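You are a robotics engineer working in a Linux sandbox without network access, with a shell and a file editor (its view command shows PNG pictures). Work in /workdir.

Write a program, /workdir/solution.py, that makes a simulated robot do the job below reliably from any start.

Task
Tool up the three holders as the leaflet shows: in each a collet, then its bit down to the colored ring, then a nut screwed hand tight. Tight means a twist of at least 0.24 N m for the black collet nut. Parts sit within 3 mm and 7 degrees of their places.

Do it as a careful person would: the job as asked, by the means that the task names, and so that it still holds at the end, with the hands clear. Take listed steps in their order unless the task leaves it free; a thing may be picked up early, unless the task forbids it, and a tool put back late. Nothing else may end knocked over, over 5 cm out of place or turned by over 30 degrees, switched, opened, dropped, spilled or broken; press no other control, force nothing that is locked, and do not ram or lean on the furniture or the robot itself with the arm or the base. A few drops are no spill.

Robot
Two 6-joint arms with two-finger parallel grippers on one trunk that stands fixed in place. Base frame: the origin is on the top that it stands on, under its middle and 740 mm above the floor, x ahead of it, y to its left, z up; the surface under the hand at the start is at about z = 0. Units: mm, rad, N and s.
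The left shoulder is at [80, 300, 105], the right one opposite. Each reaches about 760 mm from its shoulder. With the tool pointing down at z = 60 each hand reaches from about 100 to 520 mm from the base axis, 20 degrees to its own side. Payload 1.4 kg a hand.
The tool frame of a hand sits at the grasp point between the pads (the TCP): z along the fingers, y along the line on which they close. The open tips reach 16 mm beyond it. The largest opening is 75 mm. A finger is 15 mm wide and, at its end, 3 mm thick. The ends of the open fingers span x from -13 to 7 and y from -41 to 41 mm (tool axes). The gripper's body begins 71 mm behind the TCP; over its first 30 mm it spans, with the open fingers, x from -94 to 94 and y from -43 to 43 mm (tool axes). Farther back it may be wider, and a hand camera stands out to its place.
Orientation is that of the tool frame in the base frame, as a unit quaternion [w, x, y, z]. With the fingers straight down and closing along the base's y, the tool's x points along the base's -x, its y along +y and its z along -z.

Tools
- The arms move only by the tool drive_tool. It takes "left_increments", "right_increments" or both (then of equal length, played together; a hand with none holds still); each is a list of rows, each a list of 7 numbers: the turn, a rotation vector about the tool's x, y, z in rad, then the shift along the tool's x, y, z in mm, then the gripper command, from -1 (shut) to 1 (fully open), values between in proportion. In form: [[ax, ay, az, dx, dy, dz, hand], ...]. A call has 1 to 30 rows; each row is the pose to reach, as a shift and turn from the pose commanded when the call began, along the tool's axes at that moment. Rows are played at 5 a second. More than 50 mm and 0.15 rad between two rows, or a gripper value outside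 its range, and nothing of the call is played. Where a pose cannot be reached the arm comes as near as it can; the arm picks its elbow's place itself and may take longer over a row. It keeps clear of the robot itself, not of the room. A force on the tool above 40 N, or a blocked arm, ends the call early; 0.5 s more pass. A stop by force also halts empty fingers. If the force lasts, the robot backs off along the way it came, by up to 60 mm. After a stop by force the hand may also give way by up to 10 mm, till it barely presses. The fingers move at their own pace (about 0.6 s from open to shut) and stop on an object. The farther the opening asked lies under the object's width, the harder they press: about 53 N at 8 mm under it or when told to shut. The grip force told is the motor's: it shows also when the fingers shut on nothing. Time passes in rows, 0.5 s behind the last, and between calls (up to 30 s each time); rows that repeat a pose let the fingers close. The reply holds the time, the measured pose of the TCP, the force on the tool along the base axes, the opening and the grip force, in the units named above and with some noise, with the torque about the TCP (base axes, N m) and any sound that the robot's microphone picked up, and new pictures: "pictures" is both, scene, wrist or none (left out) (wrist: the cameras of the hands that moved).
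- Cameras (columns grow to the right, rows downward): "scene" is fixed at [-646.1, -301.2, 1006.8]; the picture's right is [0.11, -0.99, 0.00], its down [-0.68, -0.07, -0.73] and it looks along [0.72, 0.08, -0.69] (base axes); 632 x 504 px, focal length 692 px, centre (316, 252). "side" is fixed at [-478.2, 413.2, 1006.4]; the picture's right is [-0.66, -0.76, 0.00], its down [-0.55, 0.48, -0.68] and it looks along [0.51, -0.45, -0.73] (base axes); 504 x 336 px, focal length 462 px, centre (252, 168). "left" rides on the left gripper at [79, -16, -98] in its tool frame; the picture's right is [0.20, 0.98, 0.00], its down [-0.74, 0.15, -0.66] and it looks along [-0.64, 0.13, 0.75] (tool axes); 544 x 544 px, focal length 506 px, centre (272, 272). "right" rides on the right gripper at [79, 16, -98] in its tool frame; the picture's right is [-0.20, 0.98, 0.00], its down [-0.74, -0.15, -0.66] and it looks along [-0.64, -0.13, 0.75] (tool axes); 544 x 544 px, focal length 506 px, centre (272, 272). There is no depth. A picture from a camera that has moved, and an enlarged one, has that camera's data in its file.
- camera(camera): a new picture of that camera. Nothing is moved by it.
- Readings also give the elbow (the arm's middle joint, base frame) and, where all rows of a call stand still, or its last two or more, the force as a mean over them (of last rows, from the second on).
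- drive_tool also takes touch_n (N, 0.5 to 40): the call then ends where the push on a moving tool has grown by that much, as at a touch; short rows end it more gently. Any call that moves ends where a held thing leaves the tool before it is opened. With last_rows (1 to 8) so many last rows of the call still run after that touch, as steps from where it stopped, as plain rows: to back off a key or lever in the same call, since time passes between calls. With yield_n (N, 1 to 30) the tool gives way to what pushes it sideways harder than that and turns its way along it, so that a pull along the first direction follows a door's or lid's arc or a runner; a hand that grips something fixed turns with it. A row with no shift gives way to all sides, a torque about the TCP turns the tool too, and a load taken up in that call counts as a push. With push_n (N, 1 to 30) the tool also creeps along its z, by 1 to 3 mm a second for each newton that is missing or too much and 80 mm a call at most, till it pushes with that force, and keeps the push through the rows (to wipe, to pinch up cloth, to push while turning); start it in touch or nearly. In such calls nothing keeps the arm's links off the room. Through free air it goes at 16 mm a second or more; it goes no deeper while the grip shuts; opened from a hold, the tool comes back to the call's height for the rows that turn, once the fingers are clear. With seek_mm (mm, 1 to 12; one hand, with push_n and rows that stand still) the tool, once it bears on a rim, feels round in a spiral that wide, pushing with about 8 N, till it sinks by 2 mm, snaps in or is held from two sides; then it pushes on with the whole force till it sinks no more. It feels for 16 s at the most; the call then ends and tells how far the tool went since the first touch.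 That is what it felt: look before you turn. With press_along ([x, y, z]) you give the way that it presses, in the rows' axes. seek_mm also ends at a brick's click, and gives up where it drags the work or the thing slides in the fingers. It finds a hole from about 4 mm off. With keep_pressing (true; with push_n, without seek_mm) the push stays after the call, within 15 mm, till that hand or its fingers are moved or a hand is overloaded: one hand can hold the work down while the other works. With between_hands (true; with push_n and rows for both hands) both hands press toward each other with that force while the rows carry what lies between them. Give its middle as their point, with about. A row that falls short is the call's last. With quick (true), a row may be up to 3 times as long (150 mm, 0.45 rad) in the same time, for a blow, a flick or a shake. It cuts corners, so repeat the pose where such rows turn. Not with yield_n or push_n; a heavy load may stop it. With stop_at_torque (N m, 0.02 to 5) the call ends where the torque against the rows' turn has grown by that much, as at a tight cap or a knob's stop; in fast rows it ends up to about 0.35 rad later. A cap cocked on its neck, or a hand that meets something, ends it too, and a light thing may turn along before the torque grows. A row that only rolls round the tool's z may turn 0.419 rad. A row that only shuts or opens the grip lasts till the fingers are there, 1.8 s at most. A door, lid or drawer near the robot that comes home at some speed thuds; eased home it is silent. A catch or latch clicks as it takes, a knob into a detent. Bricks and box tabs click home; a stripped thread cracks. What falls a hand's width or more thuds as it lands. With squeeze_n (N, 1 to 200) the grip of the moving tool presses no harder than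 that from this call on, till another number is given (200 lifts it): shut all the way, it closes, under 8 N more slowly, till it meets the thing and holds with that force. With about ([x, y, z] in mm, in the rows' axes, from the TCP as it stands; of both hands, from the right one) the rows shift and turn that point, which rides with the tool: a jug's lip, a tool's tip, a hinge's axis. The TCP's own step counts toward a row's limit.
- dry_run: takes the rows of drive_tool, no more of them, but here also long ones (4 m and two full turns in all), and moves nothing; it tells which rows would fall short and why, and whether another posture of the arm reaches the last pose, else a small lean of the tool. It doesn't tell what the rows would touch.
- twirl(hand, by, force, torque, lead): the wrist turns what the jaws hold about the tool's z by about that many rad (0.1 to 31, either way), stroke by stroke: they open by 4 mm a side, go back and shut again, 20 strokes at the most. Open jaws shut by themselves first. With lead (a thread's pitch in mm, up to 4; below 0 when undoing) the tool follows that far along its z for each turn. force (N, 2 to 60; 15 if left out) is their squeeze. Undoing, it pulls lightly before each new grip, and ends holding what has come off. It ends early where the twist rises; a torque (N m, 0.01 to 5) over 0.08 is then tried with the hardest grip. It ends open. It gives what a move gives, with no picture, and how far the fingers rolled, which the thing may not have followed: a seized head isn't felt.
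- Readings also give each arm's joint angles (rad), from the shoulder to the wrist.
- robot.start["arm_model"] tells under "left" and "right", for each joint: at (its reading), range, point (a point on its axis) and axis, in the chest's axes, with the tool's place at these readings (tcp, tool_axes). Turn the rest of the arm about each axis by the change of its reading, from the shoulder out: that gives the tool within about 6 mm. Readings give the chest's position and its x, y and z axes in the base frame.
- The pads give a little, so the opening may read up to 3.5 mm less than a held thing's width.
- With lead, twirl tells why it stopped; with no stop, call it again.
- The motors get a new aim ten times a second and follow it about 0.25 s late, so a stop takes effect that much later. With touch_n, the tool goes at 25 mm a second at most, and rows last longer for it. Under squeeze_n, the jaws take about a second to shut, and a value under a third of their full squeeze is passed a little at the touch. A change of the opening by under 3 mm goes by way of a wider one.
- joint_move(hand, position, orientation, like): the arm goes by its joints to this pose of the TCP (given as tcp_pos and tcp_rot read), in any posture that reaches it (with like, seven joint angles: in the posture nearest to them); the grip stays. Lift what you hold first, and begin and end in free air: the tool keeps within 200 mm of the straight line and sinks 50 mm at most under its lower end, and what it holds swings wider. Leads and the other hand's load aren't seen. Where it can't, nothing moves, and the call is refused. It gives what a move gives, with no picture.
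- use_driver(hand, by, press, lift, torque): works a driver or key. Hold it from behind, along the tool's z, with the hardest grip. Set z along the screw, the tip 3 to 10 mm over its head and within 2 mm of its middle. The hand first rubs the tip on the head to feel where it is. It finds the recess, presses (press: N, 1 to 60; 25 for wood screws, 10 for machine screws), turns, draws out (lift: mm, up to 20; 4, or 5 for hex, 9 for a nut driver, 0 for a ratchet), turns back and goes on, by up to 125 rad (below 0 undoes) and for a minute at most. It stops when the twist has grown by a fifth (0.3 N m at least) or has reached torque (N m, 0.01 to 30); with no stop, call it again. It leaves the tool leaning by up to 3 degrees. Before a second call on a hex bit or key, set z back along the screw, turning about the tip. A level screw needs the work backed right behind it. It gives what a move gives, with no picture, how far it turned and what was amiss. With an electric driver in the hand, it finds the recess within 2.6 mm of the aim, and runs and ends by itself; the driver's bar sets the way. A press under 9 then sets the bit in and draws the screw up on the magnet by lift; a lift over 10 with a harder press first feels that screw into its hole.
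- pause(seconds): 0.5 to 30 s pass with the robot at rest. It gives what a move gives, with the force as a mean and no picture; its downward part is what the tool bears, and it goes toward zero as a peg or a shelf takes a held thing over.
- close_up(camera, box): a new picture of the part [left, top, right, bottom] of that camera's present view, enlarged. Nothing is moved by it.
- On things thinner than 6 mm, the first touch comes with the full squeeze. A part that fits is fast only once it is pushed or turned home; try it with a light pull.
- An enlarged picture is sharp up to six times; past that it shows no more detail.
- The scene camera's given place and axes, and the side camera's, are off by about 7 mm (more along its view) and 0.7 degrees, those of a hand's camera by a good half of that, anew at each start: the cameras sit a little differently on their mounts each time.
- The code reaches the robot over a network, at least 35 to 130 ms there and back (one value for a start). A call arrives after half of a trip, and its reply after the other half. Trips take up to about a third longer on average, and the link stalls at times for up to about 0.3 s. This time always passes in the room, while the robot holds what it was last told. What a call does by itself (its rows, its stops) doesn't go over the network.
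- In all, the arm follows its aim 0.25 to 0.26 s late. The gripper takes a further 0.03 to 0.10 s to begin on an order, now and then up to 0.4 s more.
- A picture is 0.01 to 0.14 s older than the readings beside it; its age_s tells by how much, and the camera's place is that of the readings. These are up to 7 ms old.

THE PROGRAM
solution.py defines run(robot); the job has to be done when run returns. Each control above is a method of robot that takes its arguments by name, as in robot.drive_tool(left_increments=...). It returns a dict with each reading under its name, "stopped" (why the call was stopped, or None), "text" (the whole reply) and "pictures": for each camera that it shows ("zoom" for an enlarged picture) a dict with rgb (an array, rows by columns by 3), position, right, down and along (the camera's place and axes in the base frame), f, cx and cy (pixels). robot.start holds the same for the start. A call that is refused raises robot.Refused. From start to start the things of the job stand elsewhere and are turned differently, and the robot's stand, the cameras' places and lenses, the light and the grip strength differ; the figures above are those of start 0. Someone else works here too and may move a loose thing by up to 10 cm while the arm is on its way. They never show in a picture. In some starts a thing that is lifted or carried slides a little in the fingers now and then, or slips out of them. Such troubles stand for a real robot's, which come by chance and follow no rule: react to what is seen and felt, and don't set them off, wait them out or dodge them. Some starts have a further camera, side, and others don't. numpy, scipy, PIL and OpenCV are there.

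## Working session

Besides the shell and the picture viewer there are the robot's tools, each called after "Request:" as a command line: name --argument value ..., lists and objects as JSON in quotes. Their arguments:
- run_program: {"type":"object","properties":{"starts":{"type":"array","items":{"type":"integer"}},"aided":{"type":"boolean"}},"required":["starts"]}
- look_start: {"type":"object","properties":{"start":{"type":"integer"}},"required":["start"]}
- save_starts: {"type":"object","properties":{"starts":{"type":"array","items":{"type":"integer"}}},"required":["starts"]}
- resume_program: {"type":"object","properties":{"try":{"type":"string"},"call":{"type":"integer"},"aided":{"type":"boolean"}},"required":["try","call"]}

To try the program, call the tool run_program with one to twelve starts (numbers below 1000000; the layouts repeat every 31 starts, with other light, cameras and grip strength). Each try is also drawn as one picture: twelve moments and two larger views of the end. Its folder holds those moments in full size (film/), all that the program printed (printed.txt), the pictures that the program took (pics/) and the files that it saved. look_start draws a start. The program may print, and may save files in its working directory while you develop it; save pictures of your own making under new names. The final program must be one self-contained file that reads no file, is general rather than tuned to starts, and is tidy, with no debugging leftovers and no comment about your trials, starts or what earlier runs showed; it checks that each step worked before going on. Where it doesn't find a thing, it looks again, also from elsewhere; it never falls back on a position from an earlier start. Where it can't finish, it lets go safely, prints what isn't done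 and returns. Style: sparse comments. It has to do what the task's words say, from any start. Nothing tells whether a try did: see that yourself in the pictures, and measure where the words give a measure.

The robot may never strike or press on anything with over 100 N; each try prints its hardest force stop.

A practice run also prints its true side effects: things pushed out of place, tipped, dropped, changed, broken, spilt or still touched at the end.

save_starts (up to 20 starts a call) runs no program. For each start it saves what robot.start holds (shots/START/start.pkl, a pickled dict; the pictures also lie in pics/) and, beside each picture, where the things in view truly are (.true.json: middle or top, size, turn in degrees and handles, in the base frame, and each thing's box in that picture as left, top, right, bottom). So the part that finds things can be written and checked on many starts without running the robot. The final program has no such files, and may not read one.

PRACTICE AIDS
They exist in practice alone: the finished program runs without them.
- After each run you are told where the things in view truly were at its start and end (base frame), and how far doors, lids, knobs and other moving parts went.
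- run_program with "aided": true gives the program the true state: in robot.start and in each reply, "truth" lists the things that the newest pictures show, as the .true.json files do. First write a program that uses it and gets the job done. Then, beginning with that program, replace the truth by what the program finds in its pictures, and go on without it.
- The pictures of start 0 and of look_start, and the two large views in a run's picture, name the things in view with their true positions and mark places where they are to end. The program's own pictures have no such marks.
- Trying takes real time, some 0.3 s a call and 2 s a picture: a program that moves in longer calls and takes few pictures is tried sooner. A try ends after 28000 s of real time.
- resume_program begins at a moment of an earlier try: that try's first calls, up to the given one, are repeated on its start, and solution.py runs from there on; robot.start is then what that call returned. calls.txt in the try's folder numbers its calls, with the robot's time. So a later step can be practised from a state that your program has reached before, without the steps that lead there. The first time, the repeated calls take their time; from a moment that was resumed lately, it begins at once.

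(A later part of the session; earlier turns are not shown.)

```bash
cd /workdir; cat src/h_job.py
```

```text
# ---------------------------------------------------------------- the job

def done(stop):
    if stop:
        raise Trouble(stop)


class Job(Bench):

    def __init__(self, robot):
        super().__init__(robot)
        self.tight, self.busy = set(), self.arms[0]

    # ---- getting about and looking

    def move(self, arm, goal, opening=None, look=True):
        """Takes an arm through the air to joint positions."""
        corners = route(arm, goal, max(arm.opening, opening or 0, arm.gap))
        way = [q for a, b in zip(corners, corners[1:]) for q in [*np.linspace(a, b, 2 + int(travel(a, b) / 32))[1:], b]]
        self.busy = arm
        done(arm.follow(way, opening=opening, look=look))

    def park(self, arm):
        self.move(arm, resting_place(arm), look=False)
        arm.at_work = False

    def go(self, arm, goal, opening=None):
        """Like move, with the other arm out of the way first."""
        if goal is None:
            raise Trouble('a pose is out of reach')
        X, radii = arm.spheres(np.linspace(arm.q, goal, 12), 75)
        if arm.other.at_work or (gaps(X, arm.other.outline()[3:]) - radii).min() < 60 and abs(arm.other.q[1] + 0.6) > 0.1:
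            self.park(arm.other)
        arm.at_work = True
        self.move(arm, goal, opening)

    def withdraw(self, arm):
        """Takes a hand out from among the things."""
        for _ in range(5):
            if self.clearance(arm, arm.q, arm.gap)[0] > 8:
                break
            with suppress(Trouble):
                arm.glide(shifted(arm.tool, 20 * (UP if arm.held else away(arm.tool))), 5)

    def look_at(self, arms, X, worth):
        """Takes a hand to where its camera shows most of some points, and takes in what it shows."""
        views = [view for arm in arms for view in viewpoints(arm, X, worth * (1 if arm.side > 0 else 0.4))]
        for _, arm, q in sorted(views, key=lambda view: -view[0]):
            with suppress(Trouble):
                self.go(arm, q, 75)
                return self.review(arm.sight())

    def search(self, found, views=10):
        """Looks from one place after another until found() holds."""
        for view in range(views):
            if view % 3 == 1 and not found():
                for camera in self.cameras:
                    self.review(camera.sight())
            if found():
                break
            middle = self.rack.T[:3, 3] if self.rack else (350, 0, 0)
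            worth = self.unseen * np.exp(-(norm(CELLS - middle, axis=1) / 420) ** 2)
            if self.leaflet:
                worth *= apply(inv(self.leaflet.T), CELLS)[:, 1] < 0
            likely = np.argsort(-worth)[:450]
            self.look_at(self.arms if view > 3 else self.arms[:1], CELLS[likely], worth[likely])
        return found()

    def acquaint(self, arm):
        """Shows an arm the rack, which tells how far off its readings are."""
        for view in range(4):
            if arm in self.rack.seen_by and (self.order or view == 3):
                return
            X = apply(self.rack.T, [(x + dx, y, z) for x in HOLDER_X for dx in (-25, 25) for y, z in ((-45, 15), (0, 85))])
            self.look_at([arm], X, RNG.uniform(0.5, 1, len(X)))
        if arm not in self.rack.seen_by:
            raise Trouble('the hand does not see the rack')

    def locate(self, sight, part):
        """A part's pose as a sight shows it."""
        T = sight.find(part.support, part.body.at + part.middle)
        if T is None:
            if part.support not in (self.stand, self.rack):
                self.forget(part)
            self.seek(sight)
            raise Trouble(f'the {part.kind.name} is not where it was')
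        return shifted(part.T, apply(T, part.body.at + part.middle) - part.p)

    def aim(self, sight, x):
        """The foot of a holder's axis, as a sight shows the holder and what is in it."""
        height = min(self.top(x), 100)
        T = sight.find(self.rack, (x, 0, height - 10), 0.45)
        if T is None:
            raise Trouble('the rack does not show')
        fit = sight.fit_near(self.stack(x)[-2:], T, (x, 0, height), (0.7, 0.7, 0.7, 0.003, 0.003, 0.003), self.rack)
        return apply(sight.T @ fit.T if fit.score > 0.5 and fit.count > 60 else T, (x, 0, height)) - UP * height

    def measure(self, arm, x):
        """The height of the uppermost part in a holder, or None if it does not show."""
        part, sight = self.fitted[x][-1], arm.sight()
        sight.zoom(apply(self.rack.T, [(x, 0, 50), (x, 0, self.top(x) + 8)]), 70)
        pivot = part.body.at + UP * min(part.kind.top, 21 if part.kind.foot else 31)
        T = sight.find(self.rack, (x, 0, 60), 0.4)
        if T is None:
            return None
        into = np.kron(np.eye(2), inv(sight.T)[:3, :3])
        others = [body for body in self.rack.bodies if body is not part.body]

        def covered(Y):
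            X = apply(sight.T, Y)
            return sight.covered(X, self.rack) | hidden(others, apply(inv(T), X), apply(inv(T), sight.T[:3, 3]))

        fit = sight.fit([part.body], inv(sight.T) @ T, pivot, into @ np.diag([0.4, 0.4, 4, 0.01, 0.01, 0.001]), covered)
        return (apply(inv(T) @ sight.T @ fit.T, pivot) - pivot + part.body.at)[2] if fit.score > 0.45 else None

    def survey(self, arm, x, low, high):
        """Measures a part, again from other sides for as long as it does not show at the expected height."""
        heights = [self.measure(arm, x)]
        while len(heights) < 3 and not (heights[-1] and low < heights[-1] < high):
            X = apply(self.rack.T, [(x + dx, dy, z) for dx in (-30, 30) for dy in (-30, 30) for z in (40, 120)])
            self.look_at([arm], X, RNG.uniform(0.5, 1, len(X)))
            heights.append(self.measure(arm, x))
        print('heights', heights, low, high)
        return next((height for height in reversed(heights) if height), None)

    def confirm(self, arm, x):
        """Keeps a part on the books as fitted only if it shows at its place."""
        kind = self.fitted[x][-1].kind
        low, high = (NUT_TIGHT if kind is NUT else kind.seat) - 2, kind.seat + (3.5 if kind is NUT else 1.5)
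        height = self.survey(arm, x, low, high)
        if height and low < height < high:
            return self.fitted[x][-1].put(self.rack, (x, 0, height if kind is NUT else kind.seat))
        part = self.fitted[x].pop()
        self.loose.append(part.put(self.rack, (x, 0, height or kind.seat)))
        if not height or height < low:
            self.fallen.add(kind)
            self.forget(part)
        raise Trouble(f'the {kind.name} does not sit in its place')

    # ---- choosing what to do

    def spots(self, kind, rests, count):
        """Poses in which a part could rest at free places on the table."""
        X = CELLS[self.bare & (norm(CELLS - self.rack.T[:3, 3], axis=1) < 330)]
        X = X[(norm(X[:, None] - CELLS[~self.bare], axis=2).min(1) > 40) & self.vacant(X, 55)]
        return [pose(spot * (1, 1, 0), rz(RNG.uniform(0, 6.28))) @ rest(kind)
                for spot in RNG.permutation(X)[:count] for rest in rests]

    def plan(self, parts, x):
        """The best part to take to a holder, how to pick it up, and how and where to put it down."""
        kind, ways = parts[0].kind, list(itertools.product(self.arms, TILTS))
        into = [holder_stance(arm, tilt, kind, x) for arm, tilt in ways]
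        outs = {part: [table_stance(arm, tilt, kind, part.T, part.column) for arm, tilt in ways] for part in parts}
        plans = [(a.cost + b.cost, part, a, b, None) for part in parts for a, b in zip(outs[part], into)]
        if min(plan[0] for plan in plans) > 4 and any(out.cost < math.inf for part in parts for out in outs[part]):
            rests = [standing] * (not kind.foot) + [lying] * 3 * any(part.T[2, 2] < 0.9 or kind.foot for part in parts)
            for spot in self.spots(kind, rests, 16):
                there = [table_stance(arm, tilt, kind, spot) for arm, tilt in ways]
                onward = 3 + min(a.cost + b.cost for a, b in zip(there, into))
                plans += [(a.cost + b.cost + onward, part, a, b, spot) for part in parts for a, b in zip(outs[part], there)]
        return min(plans, key=lambda plan: plan[0])

    # ---- handling the parts

    def approach(self, arm, part, hover, opening):
        """Takes a hand over a part, and gives that part as it shows from there, with its pose."""
        self.acquaint(arm)
        self.go(arm, arm.joints(hover), opening)
        sight, kind, axis = arm.sight(), part.kind, part.T[:3, 2]
        self.seek_parts(sight)
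        if kind in self.fallen and part in self.loose and part.support not in (self.stand, self.rack):
            part = self.examine(sight, kind, part.p) or part
        if part not in self.loose or part.T[:3, 2] @ axis < 0.9:
            raise Trouble(f'the {kind.name} lies otherwise than it seemed to')
        return part, self.locate(sight, part)

    def pick(self, part, stance):
        arm, kind = stance.arm, part.kind
        hold = partial(grasp, kind, yaw=stance.yaw, tilt=stance.tilt)
        back = away(hold(part.T))
        part, T = self.approach(arm, part, shifted(hold(part.T), 70 * back), wide(kind))
        done(arm.glide(shifted(hold(T), 28 * back), look=True))
        T = self.locate(arm.sight(), part)
        G = hold(T)
        done(arm.glide(shifted(G, 12 * UP), 6))
        arm.settle(shifted(G, 12 * UP), PAD, 1.2, 2)
        done(arm.lower((arm.tool - G)[2, 3]))
        arm.settle(G, PAD, 1.2, 1.2, 5)
        part.in_hand, part.tilt = inv(arm.tool) @ T, stance.tilt
        part.in_hand[1, 3] -= apply(part.in_hand, UP * (kind.low + 5))[1]
        done(arm.grip(0))
        if not -4.5 < arm.gap - kind.width < 2.5:
            part.failures += 1
            if part.support is not self.stand or part.failures > 1:
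                self.fallen.add(kind)
                self.forget(part)
            raise Trouble(f'the fingers missed the {kind.name}')
        self.take(part)
        arm.held, part.failures = part, 0
        done(arm.follow(arm.line(shifted(arm.tool, lift(kind, T)), 4), relax=False))
        done(arm.glide(shifted(G, 70 * back)))

    def drag(self, parts):
        """Draws a part that no grip reaches nearer to an arm."""
        cost, arm, poses, part = min(((*drag_stance(arm, part), part) for arm in self.arms for part in parts),
                                     key=lambda stance: stance[0])
        print('DRAG', cost, part.p)
        if cost == math.inf:
            raise Trouble(f'the {part.kind.name} is out of reach')
        planned = part.p
        part, T = self.approach(arm, part, poses[0], 0)
        hover, start, end = (shifted(G, apply(T, part.middle) - planned) for G in poses)
        done(arm.glide(shifted(start, 10 * UP), 6))
        arm.settle(shifted(start, 10 * UP), PAD, 2, 4)
        done(arm.lower((arm.tool - start)[2, 3] + 10))
        print('   pressed', arm.tool[:3, 3] - start[:3, 3], arm.force)
        self.forget(part)
        done(arm.follow(arm.line(shifted(end, -10 * UP), 5, shifted(start, -10 * UP))))
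        print('   dragged', arm.tool[:3, 3] - end[:3, 3], arm.force)
        done(arm.glide(shifted(end, 45 * UP), 10, opening=75, look=True))
        self.review(arm.sight())

    def carrying(self, stance, T):
        """The tool's pose at which the held part has the origin and the axis of pose T."""
        R, in_hand = T[:3, :3] @ downward(stance.yaw, stance.tilt), stance.arm.held.in_hand
        R = between(R @ in_hand[:3, 2], T[:3, 2]) @ R
        return pose(T[:3, 3] - R @ in_hand[:3, 3], R)

    def release(self, arm, support, at=(0, 0, 0)):
        part, arm.held = arm.held, None
        part.put(support, at)
        done(arm.grip(part.kind.width + 16))
        done(arm.glide(shifted(arm.tool, 45 * away(arm.tool)), 8, look=True))

    def set_down(self, stance, T):
        arm, part = stance.arm, stance.arm.held
        G = self.carrying(stance, T)
        self.go(arm, arm.joints(shifted(G, 45 * away(G))))
        arm.inspect(arm.sight())
        G = shifted(self.carrying(stance, T), 10 * UP)
        done(arm.glide(G, 8))
        arm.settle(G, PAD, 3, 2, 4)
        done(arm.lower(17))
        support = Thing(self.estimate, [], (*T[:2, 3], 0), pose(UP * T[2, 3], T[:3, :3]), 4)
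        self.things.append(support)
        self.loose.append(part)
        self.release(arm, support)
        if part.kind.foot:
            self.fallen.add(part.kind)
        self.locate(arm.sight(), part)

    def put_aside(self, arm):
        """Sets the held part down wherever there is room."""
        part = arm.held
        options = [(table_stance(arm, part.tilt, part.kind, T), T) for T in self.spots(part.kind, (standing, lying), 25)]
        stance, T = min(options, key=lambda option: option[0].cost, default=(None, None))
        if not stance or stance.cost == math.inf:
            raise Trouble(f'there is no room for the {part.kind.name}')
        self.set_down(stance, T)

    def insert(self, stance, x):
        """Lowers the held part into a holder, and gives the foot of that holder's axis."""
        arm, kind, top = stance.arm, stance.arm.held.kind, self.top(x)
        foot = apply(self.rack.T, (x, 0, 0))
        # The heights at which an edge of the part has to find its way past another.
        gates = [top - kind.lead] + [COLLET.seat + COLLET.top] * (kind is NUT)

        def at(height):
            return self.carrying(stance, pose(foot + UP * height))

        def lead():
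            return apply(arm.held.in_hand, UP * kind.lead)

        def offset():
            return apply(arm.tool, lead()) - foot - UP * kind.lead

        def line_up(height):
            if abs(offset()[2] - height) > 3:
                done(arm.glide(at(height), 4))
            arm.settle(at(height), lead(), kind.play)

        def passes(gate):
            line_up(gate + 2.5)
            for _ in range(2):
                done(arm.lower(offset()[2] - gate + 4.5))
                print('      gate', gate, offset(), arm.force)
                if offset()[2] < gate - 3:
                    return True
            return False

        hovers = (arm.joints(at(top - kind.foot + extra)) for extra in (20, 15, 10, 7))
        self.go(arm, next((q for q in hovers if q is not None), None))
        misses = 0
        for _ in range(10):
            sight = arm.sight()
            sight.zoom([foot + UP * 62, apply(arm.tool @ arm.held.in_hand, UP * kind.top) + UP * 8], 70)
            arm.inspect(sight)
            foot = self.aim(sight, x)
            if norm(offset()[:2]) > 3 * kind.play or abs(offset()[2] - gates[0] - 3) > 3:
                line_up(gates[0] + 3)
                continue
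            foot = foot + rz(2.4 * misses) @ (kind.play * max(misses - 1, 0) ** 0.5, 0, 0)
            if all(passes(gate) for gate in gates):
                if kind is NUT:
                    line_up(kind.seat + 5)
                    done(arm.lower(offset()[2] - kind.seat + 3))
                else:
                    done(arm.glide(at(kind.seat - 4), 3))
                print('      seat', kind.seat, offset(), arm.force)
                if offset()[2] < kind.seat + 3.5:
                    return foot
            misses += 1
            done(arm.glide(at(gates[0] + 4), 3))
        raise Trouble(f'the {kind.name} does not go in')

    def fit_in(self, stance, x):
        arm, part = stance.arm, stance.arm.held
        foot = self.insert(stance, x)
        if part.kind is NUT:
            self.stroke(arm, [self.carrying(stance, pose(foot + UP * (NUT.seat - 3), rz(-angle)))
                              for angle in np.arange(0.12, 1.3 if abs(stance.tilt) < 0.3 else 0.55, 0.12)])
        self.fitted[x].append(part)
        self.release(arm, self.rack, (x, 0, part.kind.seat))
        self.confirm(arm, x)

    def stroke(self, arm, poses):
        """Turns the gripped nut through some poses; gives the angle turned, and whether the nut is tight."""
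        start, twists = arm.tool, []
        way = list(itertools.takewhile(lambda q: q is not None, (arm.joints(T, 0.02) for T in poses)))
        stop = arm.follow(way or [arm.q], relax=False, stop_at_torque=0.4)
        print('   stroke', len(way), 'M', arm.moment, 'F', arm.force, stop)
        if stop and 'torque' in stop:
            here, axis = arm.tool, apply(arm.tool, PAD)
            for lead in np.arange(0.08, 0.6, 0.06):
                q = arm.joints(about(axis, rz(-lead)) @ here, 0.01)
                if q is None or twists and (twists[-1] > 0.8 or sum(twist > 0.65 for twist in twists) > 2):
                    break
                done(arm.play([q] * 3))
                twists.append(arm.moment[2])
                print('   push', lead, rotvec(arm.tool[:3, :3] @ here[:3, :3].T)[2], arm.moment, arm.force)
        else:
            done(stop)
        angle = wrap(-rotvec(arm.tool[:3, :3] @ start[:3, :3].T)[2] - 2) + 2
        return angle, max(twists, default=0) > 0.8 or sum(twist > 0.65 for twist in twists) > 2

    def screw(self, x):
        """Turns a nut stroke by stroke till it is tight."""
        ranges = {hand: stroke_range(hand, x) for hand in self.arms}
        arm = max(self.arms, key=lambda hand: ranges[hand][0] * (2 if hand is self.busy else 1))
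        merit, tilt, yaws = ranges[arm]
        if not merit:
            raise Trouble('there is no room to turn the nut')
        self.acquaint(arm)
        nut, foot, turned = self.fitted[x][-1], apply(self.rack.T, (x, 0, 0)), 0

        def at(yaw, sunk=0.):
            height = max(NUT_TIGHT, nut.body.at[2] - PITCH * turned / math.tau)
            return grasp(NUT, pose(foot + UP * (height - sunk)), yaw, tilt)

        self.go(arm, arm.joints(shifted(at(yaws[0]), 35 * away(at(yaws[0])))), 54)
        foot = self.aim(arm.sight(), x)
        done(arm.glide(at(yaws[0]), 6))
        while True:
            arm.settle(at(yaws[0]), PAD, 2, 2.5, 4)
            done(arm.grip(0))
            if not -4.5 < arm.gap - NUT.width < 2.5:
                raise Trouble('the fingers missed the nut')
            angle, tight = self.stroke(arm, [at(yaw, 2) for yaw in yaws[1:]])
            turned += max(angle, 0.2)
            done(arm.grip(54))
            if tight or turned > 6 * math.tau:
                break
            back = (arm.joints(at(yaw), -0.02) for yaw in yaws[::-1] if yaw >= yaws[0] - max(angle, 0) - 0.01)
            done(arm.follow([q for q in back if q is not None] or [arm.q]))
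        print('turns', turned / 6.28)
        done(arm.glide(shifted(arm.tool, 45 * away(arm.tool)), 8, look=True))
        nut.put(self.rack, (x, 0, NUT_TIGHT))
        height = self.survey(arm, x, NUT_TIGHT - 2, NUT_TIGHT + 1.5)
        if height and height > NUT_TIGHT + 1.5:
            nut.put(self.rack, (x, 0, height))
            raise Trouble('the nut has not gone down')
        if not tight:
            raise Trouble('the nut does not come tight')
        self.tight.add(x)

    # ---- the whole

    def advance(self, kind, x):
        """One step towards having a part fast in a holder."""
        if len(self.fitted[x]) == 3:
            return self.screw(x)
        if self.busy.held:
            self.busy.held.failures += 1
            into = holder_stance(self.busy, self.busy.held.tilt, kind, x)
            hopeless = into.cost == math.inf or self.busy.held.failures > 2
            return self.put_aside(self.busy) if hopeless else self.fit_in(into, x)

        def at_hand():
            return [part for part in self.loose if part.kind is kind]

        self.search(lambda: self.count(kind) >= kind.number, 4)
        if not self.search(at_hand, 6):
            self.fallen.add(kind)
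            self.unseen[:] = 1
            if not self.search(at_hand, 6):
                raise Trouble(f'no {kind.name} is to be found')
        cost, part, out, into, spot = self.plan(at_hand(), x)
        print('PLAN', kind.name, x, cost, part.p, out[1].name, np.degrees([out.tilt, out.yaw, into.yaw]), spot)
        if cost == math.inf:
            return self.drag(at_hand())
        self.pick(part, out)
        return self.fit_in(into, x) if spot is None else self.set_down(into, spot)

    def recover(self, x):
        """Frees the hand after trouble, and looks where a part that it lost has gone."""
        arm = self.busy
        with suppress(Trouble):
            arm.grip(0 if arm.held else min(max(arm.gap + 16, arm.opening), 75))
        lost, where = arm.held if arm.gap < 1.5 else None, arm.tool[:3, 3]
        if lost:
            arm.held = None
            self.fallen.add(lost.kind)
            self.suspect(where)
        self.withdraw(arm)
        if lost:
            arm.grip(75, look=True)
            self.review(arm.sight())
            if self.count(lost.kind) < lost.kind.number and norm((where - apply(self.rack.T, (x, 0, 0)))[:2]) < 45:
                self.fitted[x].append(lost.put(self.rack, (x, 0, lost.kind.seat)))
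                self.confirm(arm, x)

    def complete(self, kind, x, finished):
        self.unrest = 0
        for _ in range(10):
            try:
                self.advance(kind, x)
            except Trouble as trouble:
                print('TROUBLE', trouble)
                self.unrest += 0.4
                with suppress(Trouble):
                    self.recover(x)
            if finished():
                return
        self.let_go()

    def let_go(self):
        for _ in range(3):
            if self.busy.held:
                try:
                    self.put_aside(self.busy)
                except Trouble:
                    self.withdraw(self.busy)

    def take_stock(self):
        for camera in self.cameras:
            self.seek(camera.sight(self.robot.start['pictures'][camera.name]))
        for arm in self.arms:
            self.review(arm.sight())
        if not self.search(lambda: self.leaflet, 3):
            raise Trouble('the leaflet does not stand clear of the work')
        if not self.search(lambda: self.rack):
            raise Trouble('the rack is not to be found')
        self.acquaint(self.arms[0])
        if not self.search(lambda: self.stand):
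            raise Trouble('the bits are not to be found')
        self.search(lambda: self.count(COLLET) + self.count(NUT) >= 6, 5)
        print('ORDER', self.order, self.patches, [(part.kind.name, part.p) for part in self.loose])

    def work(self):
        self.take_stock()
        for stage in range(3):
            for x, colour in zip(HOLDER_X, self.order or COLOURS):
                if len(self.fitted[x]) == stage and not self.busy.held:
                    self.complete((COLLET, BITS[colour], NUT)[stage], x,
                                  lambda: x in self.tight if stage == 2 else len(self.fitted[x]) > stage)

    def finish(self):
        for arm in self.arms:
            if arm.at_work:
                with suppress(Trouble):
                    self.park(arm)
        for number, x in enumerate(HOLDER_X, 1):
            if x not in self.tight:
                lacking = ('its collet', 'its bit', 'its nut', 'the tightening of its nut')[len(self.fitted[x]):]
                print(f'Not done: holder {number} lacks', ', '.join(lacking))


def run(robot):
    job = Job(robot)
    try:
        job.work()
    except Trouble as trouble:
        print('Not done:', trouble)
    job.finish()
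```

```bash
cd /workdir; cat src/f_bench.py src/g_plan.py
```

```text
# ---------------------------------------------------------------- finding the things

def face_marks(T, length, width, margin, drop):
    """Points in a face that lies in the x-y plane of T, and pairs of points beside it, the second one lower."""
    x, y = np.linspace(-1, 1, 10) * (length / 2 - 4), np.linspace(-1, 1, 5) * (width / 2 - 4)
    inside = [(a, b, 0) for a in x for b in y]
    beside = [(a, s * (width / 2 + margin), 0) for a in x for s in (-1, 1)]
    beside += [(s * (length / 2 + margin), b, 0) for b in y for s in (-1, 1)]
    return np.vstack([apply(T, inside), apply(T, beside), apply(T, beside) - UP * drop])


CARD_MARKS = face_marks(Card.FACE @ pose((0, 0, 148), rx(math.pi / 2)), 420, 297, 9, 0)
RACK_MARKS = face_marks(pose(UP * 29.5), 250, 80, 10, 29.5)
STAND_MARKS = face_marks(pose(UP * 25), 147, 29, 8, 25)


def hunt(sight, marks, paleness, count):
    """The likeliest places (x, y, yaw) of a face that is paler than what is beside it."""
    picture, into = sight.pictures[0], inv(sight.T)
    pale = np.clip(sight.colours @ np.float32(paleness[:3]) + paleness[3], 0, 1) - 0.5
    pale = np.pad(cv2.GaussianBlur(pale, (0, 0), 1) * sight.open, 1)

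    def merit(places):
        c, s = np.cos(places[:, 2:]), np.sin(places[:, 2:])
        x, y, z = marks.T
        X = np.stack([places[:, :1] + c * x - s * y, places[:, 1:2] + s * x + c * y, z + 0 * c], -1)
        uv = np.clip(picture.pixel(apply(into, X)) + 1, 0, picture.size + 1).astype(int)
        v = pale[uv[..., 1], uv[..., 0]]
        return v[:, :50].mean(1) - np.minimum(v[:, 50:80], v[:, 80:]).mean(1) - ~on_bench(places)

    start = sight.ground(RNG.random((60000, 2)) * picture.size * 1.3 - picture.size * 0.15, marks[:50, 2].mean())
    places = np.c_[start[:, :2], RNG.uniform(-math.pi, math.pi, len(start))][on_bench(start)][:20000]
    if len(places) < 500:
        return []
    places = places[np.argsort(-np.concatenate([merit(part) for part in np.array_split(places, 10)]))[:400]]
    merits = merit(places)
    for size in np.geomspace(25, 1.5, 45):
        trial = places + RNG.normal(size=places.shape) * size * (1, 1, 0.008)
        new = merit(trial)
        places, merits = np.where((new > merits)[:, None], trial, places), np.maximum(new, merits)
    found = []
    for i in np.argsort(-merits):
        if merits[i] > 0.2 and all(norm(places[i, :2] - place[:2]) > 25 for place in found):
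            found.append(places[i])
    return found[:count]


def hues(colours):
    """How blue, green and red each pixel is; above 1 is clearly so."""
    red, blue = colours[..., 0] - colours[..., 1], colours[..., 2] - colours[..., 1]
    return np.stack([(blue - 0.5 * np.maximum(red, 0)) / 0.18, np.minimum(-red / 0.1, -blue / 0.3), red / 0.55], -1)


def colour_at(sight, X, but):
    """The share of each colour among the points X, or None if too few of them show."""
    seen = sight.sees(X, but)
    if seen.mean() < 0.4:
        return None
    u, v = sight.pixel(X[seen]).astype(int).T
    return (hues(sight.colours[v, u]) > 1).mean(0)


def assign(shares):
    """Colours for three places from their shares, if at least two of them are clear."""
    order = max(itertools.permutations(range(3)), key=lambda order: shares[range(3), order].sum())
    return [COLOURS[i] for i in order] if (shares[range(3), order] > 0.06).sum() >= 2 else None


def blobs(sight, mask, height, areas):
    """Where the patches of a mask lie whose area in square mm is within the given range."""
    _, _, stats, centres = cv2.connectedComponentsWithStats(np.uint8(mask & sight.open))
    X = sight.ground(centres[1:] + 0.5, height)
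    scale = norm(X - sight.T[:3, 3], axis=1) / sight.pictures[0].f
    area, extent = stats[1:, 4] * scale ** 2, stats[1:, 2:4].max(1) * scale
    return X[(area > areas[0]) & (area < areas[1]) & (extent < 80) & on_bench(X)]


def gaps(X, spheres):
    """How far each point is from the nearest of the spheres."""
    squares = (X ** 2).sum(-1)[..., None] - 2 * X @ spheres[:, :3].T + (spheres[:, :3] ** 2).sum(1)
    return (np.sqrt(abs(squares)) - spheres[:, 3]).min(-1)


CELLS = np.array([(x, y, 12) for x in range(-105, 900, 30) for y in range(-900, 520, 30)
                  if math.hypot(x - 60, abs(y) - 300) < 780], float)


class Bench:
    """The robot's picture of its table: what stands where, and how much room is left."""

    def __init__(self, robot):
        self.robot, self.estimate = robot, Estimate()
        self.things, self.loose, self.fallen, self.unrest = [], [], set(), 0
        self.leaflet = self.rack = self.stand = self.order = None
        self.patches, self.depth = np.zeros((3, 3)), math.inf
        self.fitted = {x: [] for x in HOLDER_X}
        self.unseen, self.bare = np.ones(len(CELLS)), np.zeros(len(CELLS), bool)
        self.arms = [Arm(self, 'right'), Arm(self, 'left')]
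        self.cameras = [Camera(self, name) for name in ('scene', 'side') if name in robot.start['pictures']]

    @property
    def floor(self):
        """The height that the arms keep on their way."""
        return 35 if self.leaflet else 290

    def hides(self, X, eye, but=None):
        out = np.zeros(len(X), bool)
        if len(X):
            middle = X.mean(0)
            line, size = np.linspace(middle, middle + unit(eye - middle) * 400, 40), norm(X - middle, axis=1).max() + 8
            for thing in self.things:
                into = inv(thing.T)
                near = [body for body in thing.bodies if body.distance(apply(into, line)).min() < size]
                if near and thing is not but:
                    out |= hidden(near, apply(into, X), apply(into, eye), min(400, norm(eye - middle)))
        return out

    def stack(self, x):
        """The bodies of a holder and of what is in it."""
        return [RACK[1 + HOLDER_X.index(x)]] + [part.body for part in self.fitted[x]]

    def top(self, x):
        return max(body.at[2] + body.section[:, 1].max() for body in self.stack(x))

    def clearance(self, arm, Q, opening, spare=(), floor=0, close=False):
        """The least room round the arm at each of Q, sparing some bodies.

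        For close work the load and the other arm do not count, and the fingers may skim the table and spared blocks."""
        X, radii = arm.spheres(Q, opening)
        if close and arm.held:
            X, radii = X[:, :-5], radii[:-5]
        flat, room = X[..., 2] - floor - radii, X[..., 0] + 230 - radii
        if self.rack:
            room = np.minimum(room, self.depth - apply(inv(self.rack.T), X)[..., 1] - radii)
        for thing in self.things:
            Y, blur = apply(inv(thing.T), X), (0 if arm in thing.seen_by or close else 10) + 5 * (thing is self.leaflet)
            for body in thing.bodies:
                if body not in spare:
                    room = np.minimum(room, body.distance(Y) - radii - blur)
                elif isinstance(body, Block):
                    flat = np.minimum(flat, body.distance(Y) - radii)
        if close:
            fingers = flat[:, LINK_COUNT:LINK_COUNT + FINGER_COUNT]
            fingers += 25 * (fingers > -1.5)
        robot = gaps(X, np.vstack([MAST, arm.other.pedestal if close else arm.other.outline()]))
        ends, hand = X[:, 8:], X[:, LINK_COUNT:]
        robot[:, 8:] = np.minimum.reduce([robot[:, 8:], from_cylinder(ends - arm.foot, 50, -20, 130)]
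                                         + [PLINTH.distance(ends - each.foot + (7, 0, 0)) for each in self.arms])
        upper_arm = (norm(hand[:, :, None] - X[:, None, :3], axis=-1) - radii[:3]).min(2)
        robot[:, LINK_COUNT:] = np.minimum(robot[:, LINK_COUNT:], upper_arm)
        return np.minimum.reduce([room, flat, robot - radii - 9 - arm.wary]).min(1)

    def vacant(self, X, margin, but=None):
        """Which points are that far from all things."""
        return np.all([body.distance(apply(inv(thing.T), X)) > margin
                       for thing in self.things if thing is not but for body in thing.bodies], axis=0)

    def add(self, sight, fit, bodies, rest=np.eye(4)):
        T = sight.T @ fit.T @ inv(rest)
        thing = Thing(self.estimate, bodies, (*T[:2, 3], math.atan2(T[1, 0], T[0, 0])), rest)
        sight.accept(thing, fit)
        self.things.append(thing)
        return thing

    def candidates(self, sight, bodies, marks, paleness, count):
        """Fits of a big thing at its likeliest places, with the sights that they were made in."""
        for x, y, yaw in hunt(sight, marks, paleness, count):
            T, near = pose((x, y, 0), rz(yaw)), sight
            X = apply(T, marks)
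            if sight.sees(X[:50]).mean() < 0.25:
                continue
            if np.ptp(sight.pixel(X), axis=0).max() < 190 and marks is not CARD_MARKS:
                near = sight.closer(np.vstack([X, X + UP * 50]))
            yield near, near.fit_near(bodies, T, marks[:50].mean(0), (7, 7, 6, 0.02, 0.02, 0.04))

    def seek_leaflet(self, sight):
        fits = [fit for _, fit in self.candidates(sight, [Card()], CARD_MARKS, (1.8, 0, 0, -0.55), 4) if fit.count > 120]
        fit = max(fits, key=lambda fit: fit.score * fit.count ** 0.5, default=None)
        if fit and fit.score > 0.55:
            self.leaflet = self.add(sight, fit, fit.bodies)

    def seek_rack(self, sight):
        for near, fit in self.candidates(sight, RACK, RACK_MARKS, (7, 0, -5.5, -0.5), 2):
            if fit.score > 0.52 and fit.count > 600:
                self.rack = self.add(near, fit, RACK)
                if apply(inv(self.rack.T), self.arms[0].foot)[1] > 0:
                    self.estimate.x[self.estimate.slots[self.rack][2]] += math.pi
                # What lies behind the leaflet is not known, so the arms go no farther back than they are.
                spheres = np.vstack([arm.outline() for arm in self.arms])
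                self.depth = max(425, (apply(inv(self.rack.T), spheres[:, :3])[:, 1] + spheres[:, 3]).max() + 25)
                return

    def seek_stand(self, sight):
        for near, fit in self.candidates(sight, STAND, STAND_MARKS, (2.8, 0, 0, -0.55), 3):
            T = near.T @ fit.T
            shares = []
            for x in SLOT_X:
                centre = apply(T, (x, 0, RING_IN_STAND))
                front = unit((near.T[:3, 3] - centre) * (1, 1, 0)) * 6
                X = np.array([centre + rz(a) @ front + UP * z for a in (-0.8, -0.4, 0, 0.4, 0.8) for z in (2, 4, 6)])
                share = colour_at(near, X, None)
                shares.append(np.zeros(3) if share is None else share / 5)
            order = assign(np.array(shares))
            if order and fit.score > 0.5:
                self.stand = self.add(near, fit, STAND)
                self.loose += [Part(BITS[colour]).put(self.stand, (x, 0, RING_IN_STAND)) for colour, x in zip(order, SLOT_X)]
                return

    def read_patches(self, sight):
        """Reads which colour the rack's label gives each holder."""
        T = self.rack.T
        eye = apply(inv(T), sight.T[:3, 3])
        if abs(eye[1]) - 40 > 0.15 * norm(eye):
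            for i, x in enumerate(HOLDER_X):
                X = apply(T, [(x + dx, 40.5 * np.sign(eye[1]), z) for dx in range(-34, 35, 2) for z in (11, 15, 19)])
                share = colour_at(sight, X, self.rack)
                self.patches[i] = np.maximum(self.patches[i], 0 if share is None else share)
            self.order = assign(self.patches)

    def count(self, kind):
        parts = self.loose + [arm.held for arm in self.arms if arm.held] + sum(self.fitted.values(), [])
        return sum(part.kind is kind for part in parts)

    def suspect(self, X):
        """Has the next search begin round a place."""
        self.unseen = np.maximum(self.unseen, 0.1 + 3 * np.exp(-(norm((CELLS - X)[:, :2], axis=1) / 130) ** 2))

    def take(self, part):
        support = part.support
        self.loose.remove(part)
        part.lift()
        if not support.bodies:
            self.things.remove(support)

    def forget(self, part):
        self.suspect(part.p)
        self.take(part)

    def seek_parts(self, sight):
        """Adds the loose parts that this sight shows and that were not known."""
        colours = sight.colours
        red, blue = colours[..., 0] - colours[..., 1], colours[..., 2] - colours[..., 1]
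        dark = cv2.morphologyEx(np.uint8(colours[..., 1] < -0.7), cv2.MORPH_OPEN, np.ones((3, 3))) > 0
        marks = [(COLLET, (blue < -0.36) & (red > 0.05) & (red < 0.55), 15, (70, 900)), (NUT, dark, 11, (350, 2200))]
        marks += [(kind, hues(colours)[..., i] > 1, 8, (25, 220)) for i, kind in enumerate(BITS.values()) if kind in self.fallen]
        for kind, mask, height, areas in marks:
            for X in blobs(sight, mask, height, areas)[:12]:
                known = any(part.kind is kind and norm(part.p - X) < 0.7 * kind.width + 8 for part in self.loose)
                wanted = self.count(kind) < kind.number or sight.owner in self.arms and kind.number > 1
                if wanted and not known and not sight.covered(X[None])[0]:
                    self.examine(sight, kind, X)

    def examine(self, sight, kind, X):
        """Adds a part of the given kind if one is at X, in the way of resting that fits best."""
        part, size = Part(kind), sight.pictures[0].f * kind.width / norm(X - sight.T[:3, 3])
        if size < 32 and self.count(kind) >= kind.number:
            return None
        guesses = [] if kind.foot else [(standing(kind), 0, 0.015, 0.001)]
        if kind in self.fallen:
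            guesses += [] if kind.foot else [(upturned(kind), 0, 0.015, 0.001)]
            guesses += [(lying(kind), yaw, 0.04, 0.15) for yaw in np.arange(12) * math.pi / 6]
        near = sight.closer([X], np.clip(size * 50 / kind.width, 42, 200)) if kind in self.fallen or size < 32 else sight
        fits = []
        for rest, yaw, lean, spin in guesses:
            T = pose(R=rz(yaw)) @ rest
            T = shifted(T, (X - apply(T, part.middle)) * (1, 1, 0))
            fits.append((near.fit_near([part.shape], T, part.middle, (4, 4, 4, lean, lean, spin)), rest))
        fit, rest = max(fits, key=lambda pair: pair[0].score * min(pair[0].count, 200) ** 0.3)
        if not (fit.score > 0.6 and fit.count > 70 or fit.score > 0.48 and fit.count > 140 and rest[2, 2] > 0.9):
            return None
        X = apply(near.T @ fit.T, part.middle)
        twins = [other for other in self.loose if other.kind is kind and norm(other.p - X) < 140]
        for other in sorted(twins, key=lambda other: norm(other.p - X)):
            if norm(other.p - X) < kind.width or self.count(kind) >= kind.number and sight.owner not in other.support.seen_by:
                self.take(other)
        self.loose.append(part.put(self.add(near, fit, [], rest)))
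        return part

    def seek(self, sight):
        """Takes in all that a sight shows."""
        if not self.leaflet:
            self.seek_leaflet(sight)
        if not self.rack:
            self.seek_rack(sight)
        if not self.stand:
            self.seek_stand(sight)
        if self.rack and not self.order and sight.owner in self.rack.seen_by:
            self.read_patches(sight)
        self.seek_parts(sight)
        seen = sight.sees(CELLS)
        detail = sight.pictures[0].f / norm(CELLS[seen] - sight.T[:3, 3], axis=1)
        self.unseen[seen] *= 1 - np.minimum(0.6 * detail, 0.85)
        u, v = sight.pixel(CELLS[seen] * (1, 1, 0)).astype(int).clip(0, sight.pictures[0].size - 1).T
        self.bare[seen] = abs(sight.colours[v, u, 2] - sight.colours[v, u, 0]) < 0.2

    def review(self, sight):
        """Refits the known things that a sight shows well, the big ones first, and then seeks the others."""
        for thing, marks in ((self.rack, RACK_MARKS), (self.stand, STAND_MARKS), (self.leaflet, CARD_MARKS)):
            if thing and sight.sees(apply(thing.T, marks[:50]), thing).mean() > 0.4:
                sight.find(thing, marks[:50].mean(0), 0.5)
        for part in list(self.loose):
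            near = sight.owner in self.arms and norm(part.p - sight.T[:3, 3]) < 450
            if near and part.support not in (self.stand, self.rack) and sight.sees(part.p, part.support, 25)[0]:
                sight.find(part.support, part.middle)
        self.seek(sight)


# ---------------------------------------------------------------- planning

STRIDE = np.array([400, 450, 380, 240, 170, 90])
# Angles between the fingers and a part's axis; the later ones serve for parts that have fallen over.
TILTS = np.radians([0, 8, 16, 24, 31, 37, 42, 47, 51, -12, -25, 58, 66, 74, 90, 110, 132, 145, -70, -90, -110, -132])
YAWS = np.radians(np.arange(-180, 180, 12))
Stance = namedtuple('Stance', 'cost arm tilt yaw')


def travel(a, b):
    """Roughly how far the hand goes between two joint positions."""
    return norm((a - b) * STRIDE, axis=-1)


def route(arm, goal, opening):
    """Corners of a free way through the air; near its ends it may be as tight as they are."""
    room = partial(arm.bench.clearance, arm, opening=opening, floor=arm.bench.floor)
    start, ends = arm.q, room([arm.q, goal]) - 2

    def roomy(Q, margin):
        return room(Q) >= np.minimum(margin, np.minimum(ends[0] + 0.1 * travel(Q, start), ends[1] + 0.1 * travel(Q, goal)))

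    def free(a, b, margin):
        return roomy(np.linspace(a, b, 2 + int(travel(a, b) / 14)), margin).all()

    for margin in (25, 25, 16, 10):
        if free(start, goal, margin):
            return [start, goal]
        Q = start + np.clip(RNG.uniform(-0.4, 1.4, (900, 1)), 0, 1) * (goal - start)
        Q += RNG.normal(size=Q.shape) * RNG.uniform(0.1, 1.3, (900, 1)) * (0.35, 0.5, 0.45, 0.4, 0.2, 0.4)
        Q = Q[((Q > LOW + 0.1) & (Q < HIGH - 0.1)).all(1) & (abs(Q[:, 4] - 1.57) < 1) & (Q[:, 2] > 0.6)]
        Q = np.vstack([start, goal, Q[roomy(Q, margin + 4)][:300]])
        length, checked = travel(Q[:, None], Q) + 40, set()
        length += length ** 2 / 3000
        for _ in range(250):
            before = dijkstra(length, indices=0, return_predecessors=True)[1]
            if before[1] < 0:
                break
            path = [1]
            while path[-1]:
                path.append(before[path[-1]])
            for i, j in zip(path, path[1:]):
                if (i, j) not in checked and not free(Q[i], Q[j], margin):
                    length[i, j] = length[j, i] = 0
                    break
                checked.add((i, j))
            else:
                return list(Q[path[::-1]])
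    raise Trouble('no free way for the arm')


def grasp(kind, T, yaw, tilt):
    """The tool's pose for gripping a part that has pose T."""
    R = T[:3, :3] @ downward(yaw, tilt)
    sink = max(3, 5 * math.cos(tilt) + max(6.8 * math.sin(tilt), -4.4 * math.sin(tilt)))
    G = pose(apply(T, UP * (kind.low + sink)) - R @ PAD, R)
    return shifted(G, UP * max(0, 1 - apply(G, FINGER_RUNS[1][:3])[:, 2].min()))


def away(T):
    """The direction in which the hand comes and goes."""
    return unit(UP - T[:3, 2])


def wide(kind):
    """How far the fingers open to pick a part up."""
    return min(kind.width * 2.6, 62)


def lift(kind, T):
    """How far a part has to go straight up to come free."""
    return UP * (62 if T[2, 3] > 50 else 14 - kind.foot)


def stances(arm, poses, openings, spare):
    """The cost of working through each list of poses, by how much room and joint travel is left."""
    costs, rows = np.full(len(poses), math.inf), {}
    for i, group in enumerate(poses):
        Q = list(itertools.takewhile(lambda q: q is not None, (arm.joints(T, 0.08) for T in group)))
        if len(Q) == len(group) and abs(np.diff(Q, axis=0)).max() < 0.9:
            rows[i] = Q
    if rows:
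        Q = np.array(list(rows.values()))
        room = [arm.bench.clearance(arm, Q.reshape(-1, 6), opening, spare, close=True) for opening in openings]
        room = np.min(room, axis=0).reshape(len(Q), -1).min(1)
        strain = 0.12 * Q[:, 0, 5] ** 2 + 0.8 * (Q[:, 0, 4] - 1.57) ** 2 + 4 * np.maximum(0.9 - Q[..., 2].min(1), 0) ** 2
        costs[list(rows)] = np.where(room > 0.5, strain + 0.018 * np.maximum(17 - room, 0) ** 2, math.inf)
    return costs


def best_stance(arm, tilt, options, openings, spare):
    """The best of some yaws, each given with the poses that the tool has to take."""
    if not options:
        return Stance(math.inf, arm, tilt, 0)
    lean = np.arcsin([-poses[0][2, 0] for poses in options.values()])
    costs = stances(arm, list(options.values()), openings, spare) + (lean - 0.14) ** 2 + 0.4 * (arm.side < 0)
    costs += arm.bench.unrest * RNG.random(len(costs))
    return Stance(costs.min(), arm, tilt, list(options)[costs.argmin()])


def table_stance(arm, tilt, kind, T, spare=()):
    """How best to pick up or set down a part that has pose T."""
    grasps = {yaw: grasp(kind, T, yaw, tilt) for yaw in (YAWS if abs(T[2, 2]) > 0.7 else (0, math.pi))}
    options = {yaw: [G, shifted(G, lift(kind, T)), shifted(G, 70 * away(G))] for yaw, G in grasps.items() if G[2, 2] < -0.6}
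    return best_stance(arm, tilt, options, (kind.width, wide(kind)), spare)


def holder_stance(arm, tilt, kind, x):
    """How best to put a part into a holder."""
    bench = arm.bench
    seat = apply(bench.rack.T, (x, 0, kind.seat))
    rise = UP * (bench.top(x) - kind.foot + 10 - kind.seat)
    grasps = {yaw: grasp(kind, pose(seat), yaw, tilt) for yaw in YAWS if -0.5 < tilt < 1.4}
    options = {yaw: [G, shifted(G, 45 * away(G)), shifted(G, rise)] + [about(seat, rz(-0.5)) @ G] * (kind is NUT)
               for yaw, G in grasps.items()}
    return best_stance(arm, tilt, options, (kind.width, kind.width + 16), bench.stack(x))


def stroke_range(arm, x):
    """How well the hand can turn a nut at best, with which tilt, and through which falling run of yaws."""
    bench = arm.bench
    seat, best = apply(bench.rack.T, (x, 0, NUT_TIGHT)), (0, 0, [])
    yaws = math.atan2(*(seat - arm.foot)[1::-1]) + np.arange(1.68, -1.7, -0.12)
    for tilt in TILTS[:9]:
        poses = [grasp(NUT, pose(seat), yaw, tilt) for yaw in yaws]
        costs = stances(arm, [[shifted(G, -3 * UP), shifted(G, 8 * UP), shifted(G, 45 * away(G))] for G in poses],
                        (35, 54), bench.stack(x))
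        for good, run in itertools.groupby(zip(costs, yaws), lambda pair: pair[0] < 2.2):
            run = [yaw for _, yaw in run]
            merit = len(run) / (1 + 2 * tilt ** 2)
            if good and len(run) > 2 and merit > best[0]:
                best = merit, tilt, run
    return best


def drag_stance(arm, part):
    """How best to draw a far part nearer under the shut fingertips: cost, arm, poses before, at and after the pull."""
    way = (part.p - arm.foot) * (1, 1, 0)
    out, options = unit(way), []
    for bend, share in itertools.product((0, 0.3, -0.3, 0.6, -0.6), (1, 0.6)):
        pull = -rz(bend) @ out * share * np.clip(norm(way) - 600, 50, 140)
        if arm.bench.vacant(part.p + np.linspace(0.3, 1, 8)[:, None] * pull, 26, part.support).all():
            for tilt, roll in itertools.product(np.radians(range(45, 73, 3)), (0, 0.8, -0.8, 1.57, -1.57)):
                R = downward(math.atan2(out[1], out[0]), tilt) @ rz(roll)
                G = pose(part.p * (1, 1, 2) + UP * 3 + out * 0.36 * part.kind.width - R @ (0, 0, 16), R)
                options.append((abs(bend) - share + 3 * tilt, [shifted(G, 40 * UP - 15 * out), G, shifted(G, pull)]))
    costs = stances(arm, [poses for _, poses in options], (0,), [part.body])
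    return min([(cost + extra, arm, poses) for cost, (extra, poses) in zip(costs, options)] + [(math.inf, arm, None)],
               key=lambda stance: stance[0])


def postures(arm, count):
    """Random joint positions with the hand pointing more or less down."""
    Q = RNG.uniform((-1.3, -0.9, 0.7, -0.6, 1.3, -1.7), (2.2, 0.8, 2.5, 0.9, 1.85, 1.7), (count, 6))
    Q[:, 3] = math.pi - Q[:, 1] - Q[:, 2] - Q[:, 3]
    return Q[((Q > LOW + 0.12) & (Q < HIGH - 0.12)).all(1)]


def viewpoints(arm, X, worth):
    """Joint positions, best first, from which the hand's camera shows most of the points X."""
    Q = postures(arm, 2500)
    Q = Q[arm.bench.clearance(arm, Q, 75, floor=arm.bench.floor + 35) > 28][:700]
    eyes = arm.frames(Q)[-1] @ arm.eye
    Y = (X - eyes[:, None, :3, 3]) @ eyes[:, :3, :3]
    shown = arm.lens.shows(Y, 30)
    shown[shown] = ~behind_fingers(apply(arm.eye, Y[shown]), arm.eye[:3, 3], 75)
    gain = shown * worth * np.clip((560 - norm(Y, axis=2)) / 280, 0, 1) / (1 + travel(Q, arm.q)[:, None] / 2500)
    best = np.argsort(-gain.sum(1))[:12]
    for i in best:
        gain[i, shown[i]] *= ~arm.bench.hides(X[shown[i]], eyes[i, :3, 3])
    return sorted(((gain[i].sum(), arm, Q[i]) for i in best), key=lambda view: -view[0])[:3]


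def resting_place(arm):
    """Joint positions with the hand drawn in, away from the work."""
    Q = np.array([(heading, -0.6, 2.05, 1.4, 1.57, 0) for heading in (-0.6, -0.9, -0.3, 0, -1.2)])
    return Q[np.minimum(arm.bench.clearance(arm, Q, arm.opening), 25).argmax()]
```

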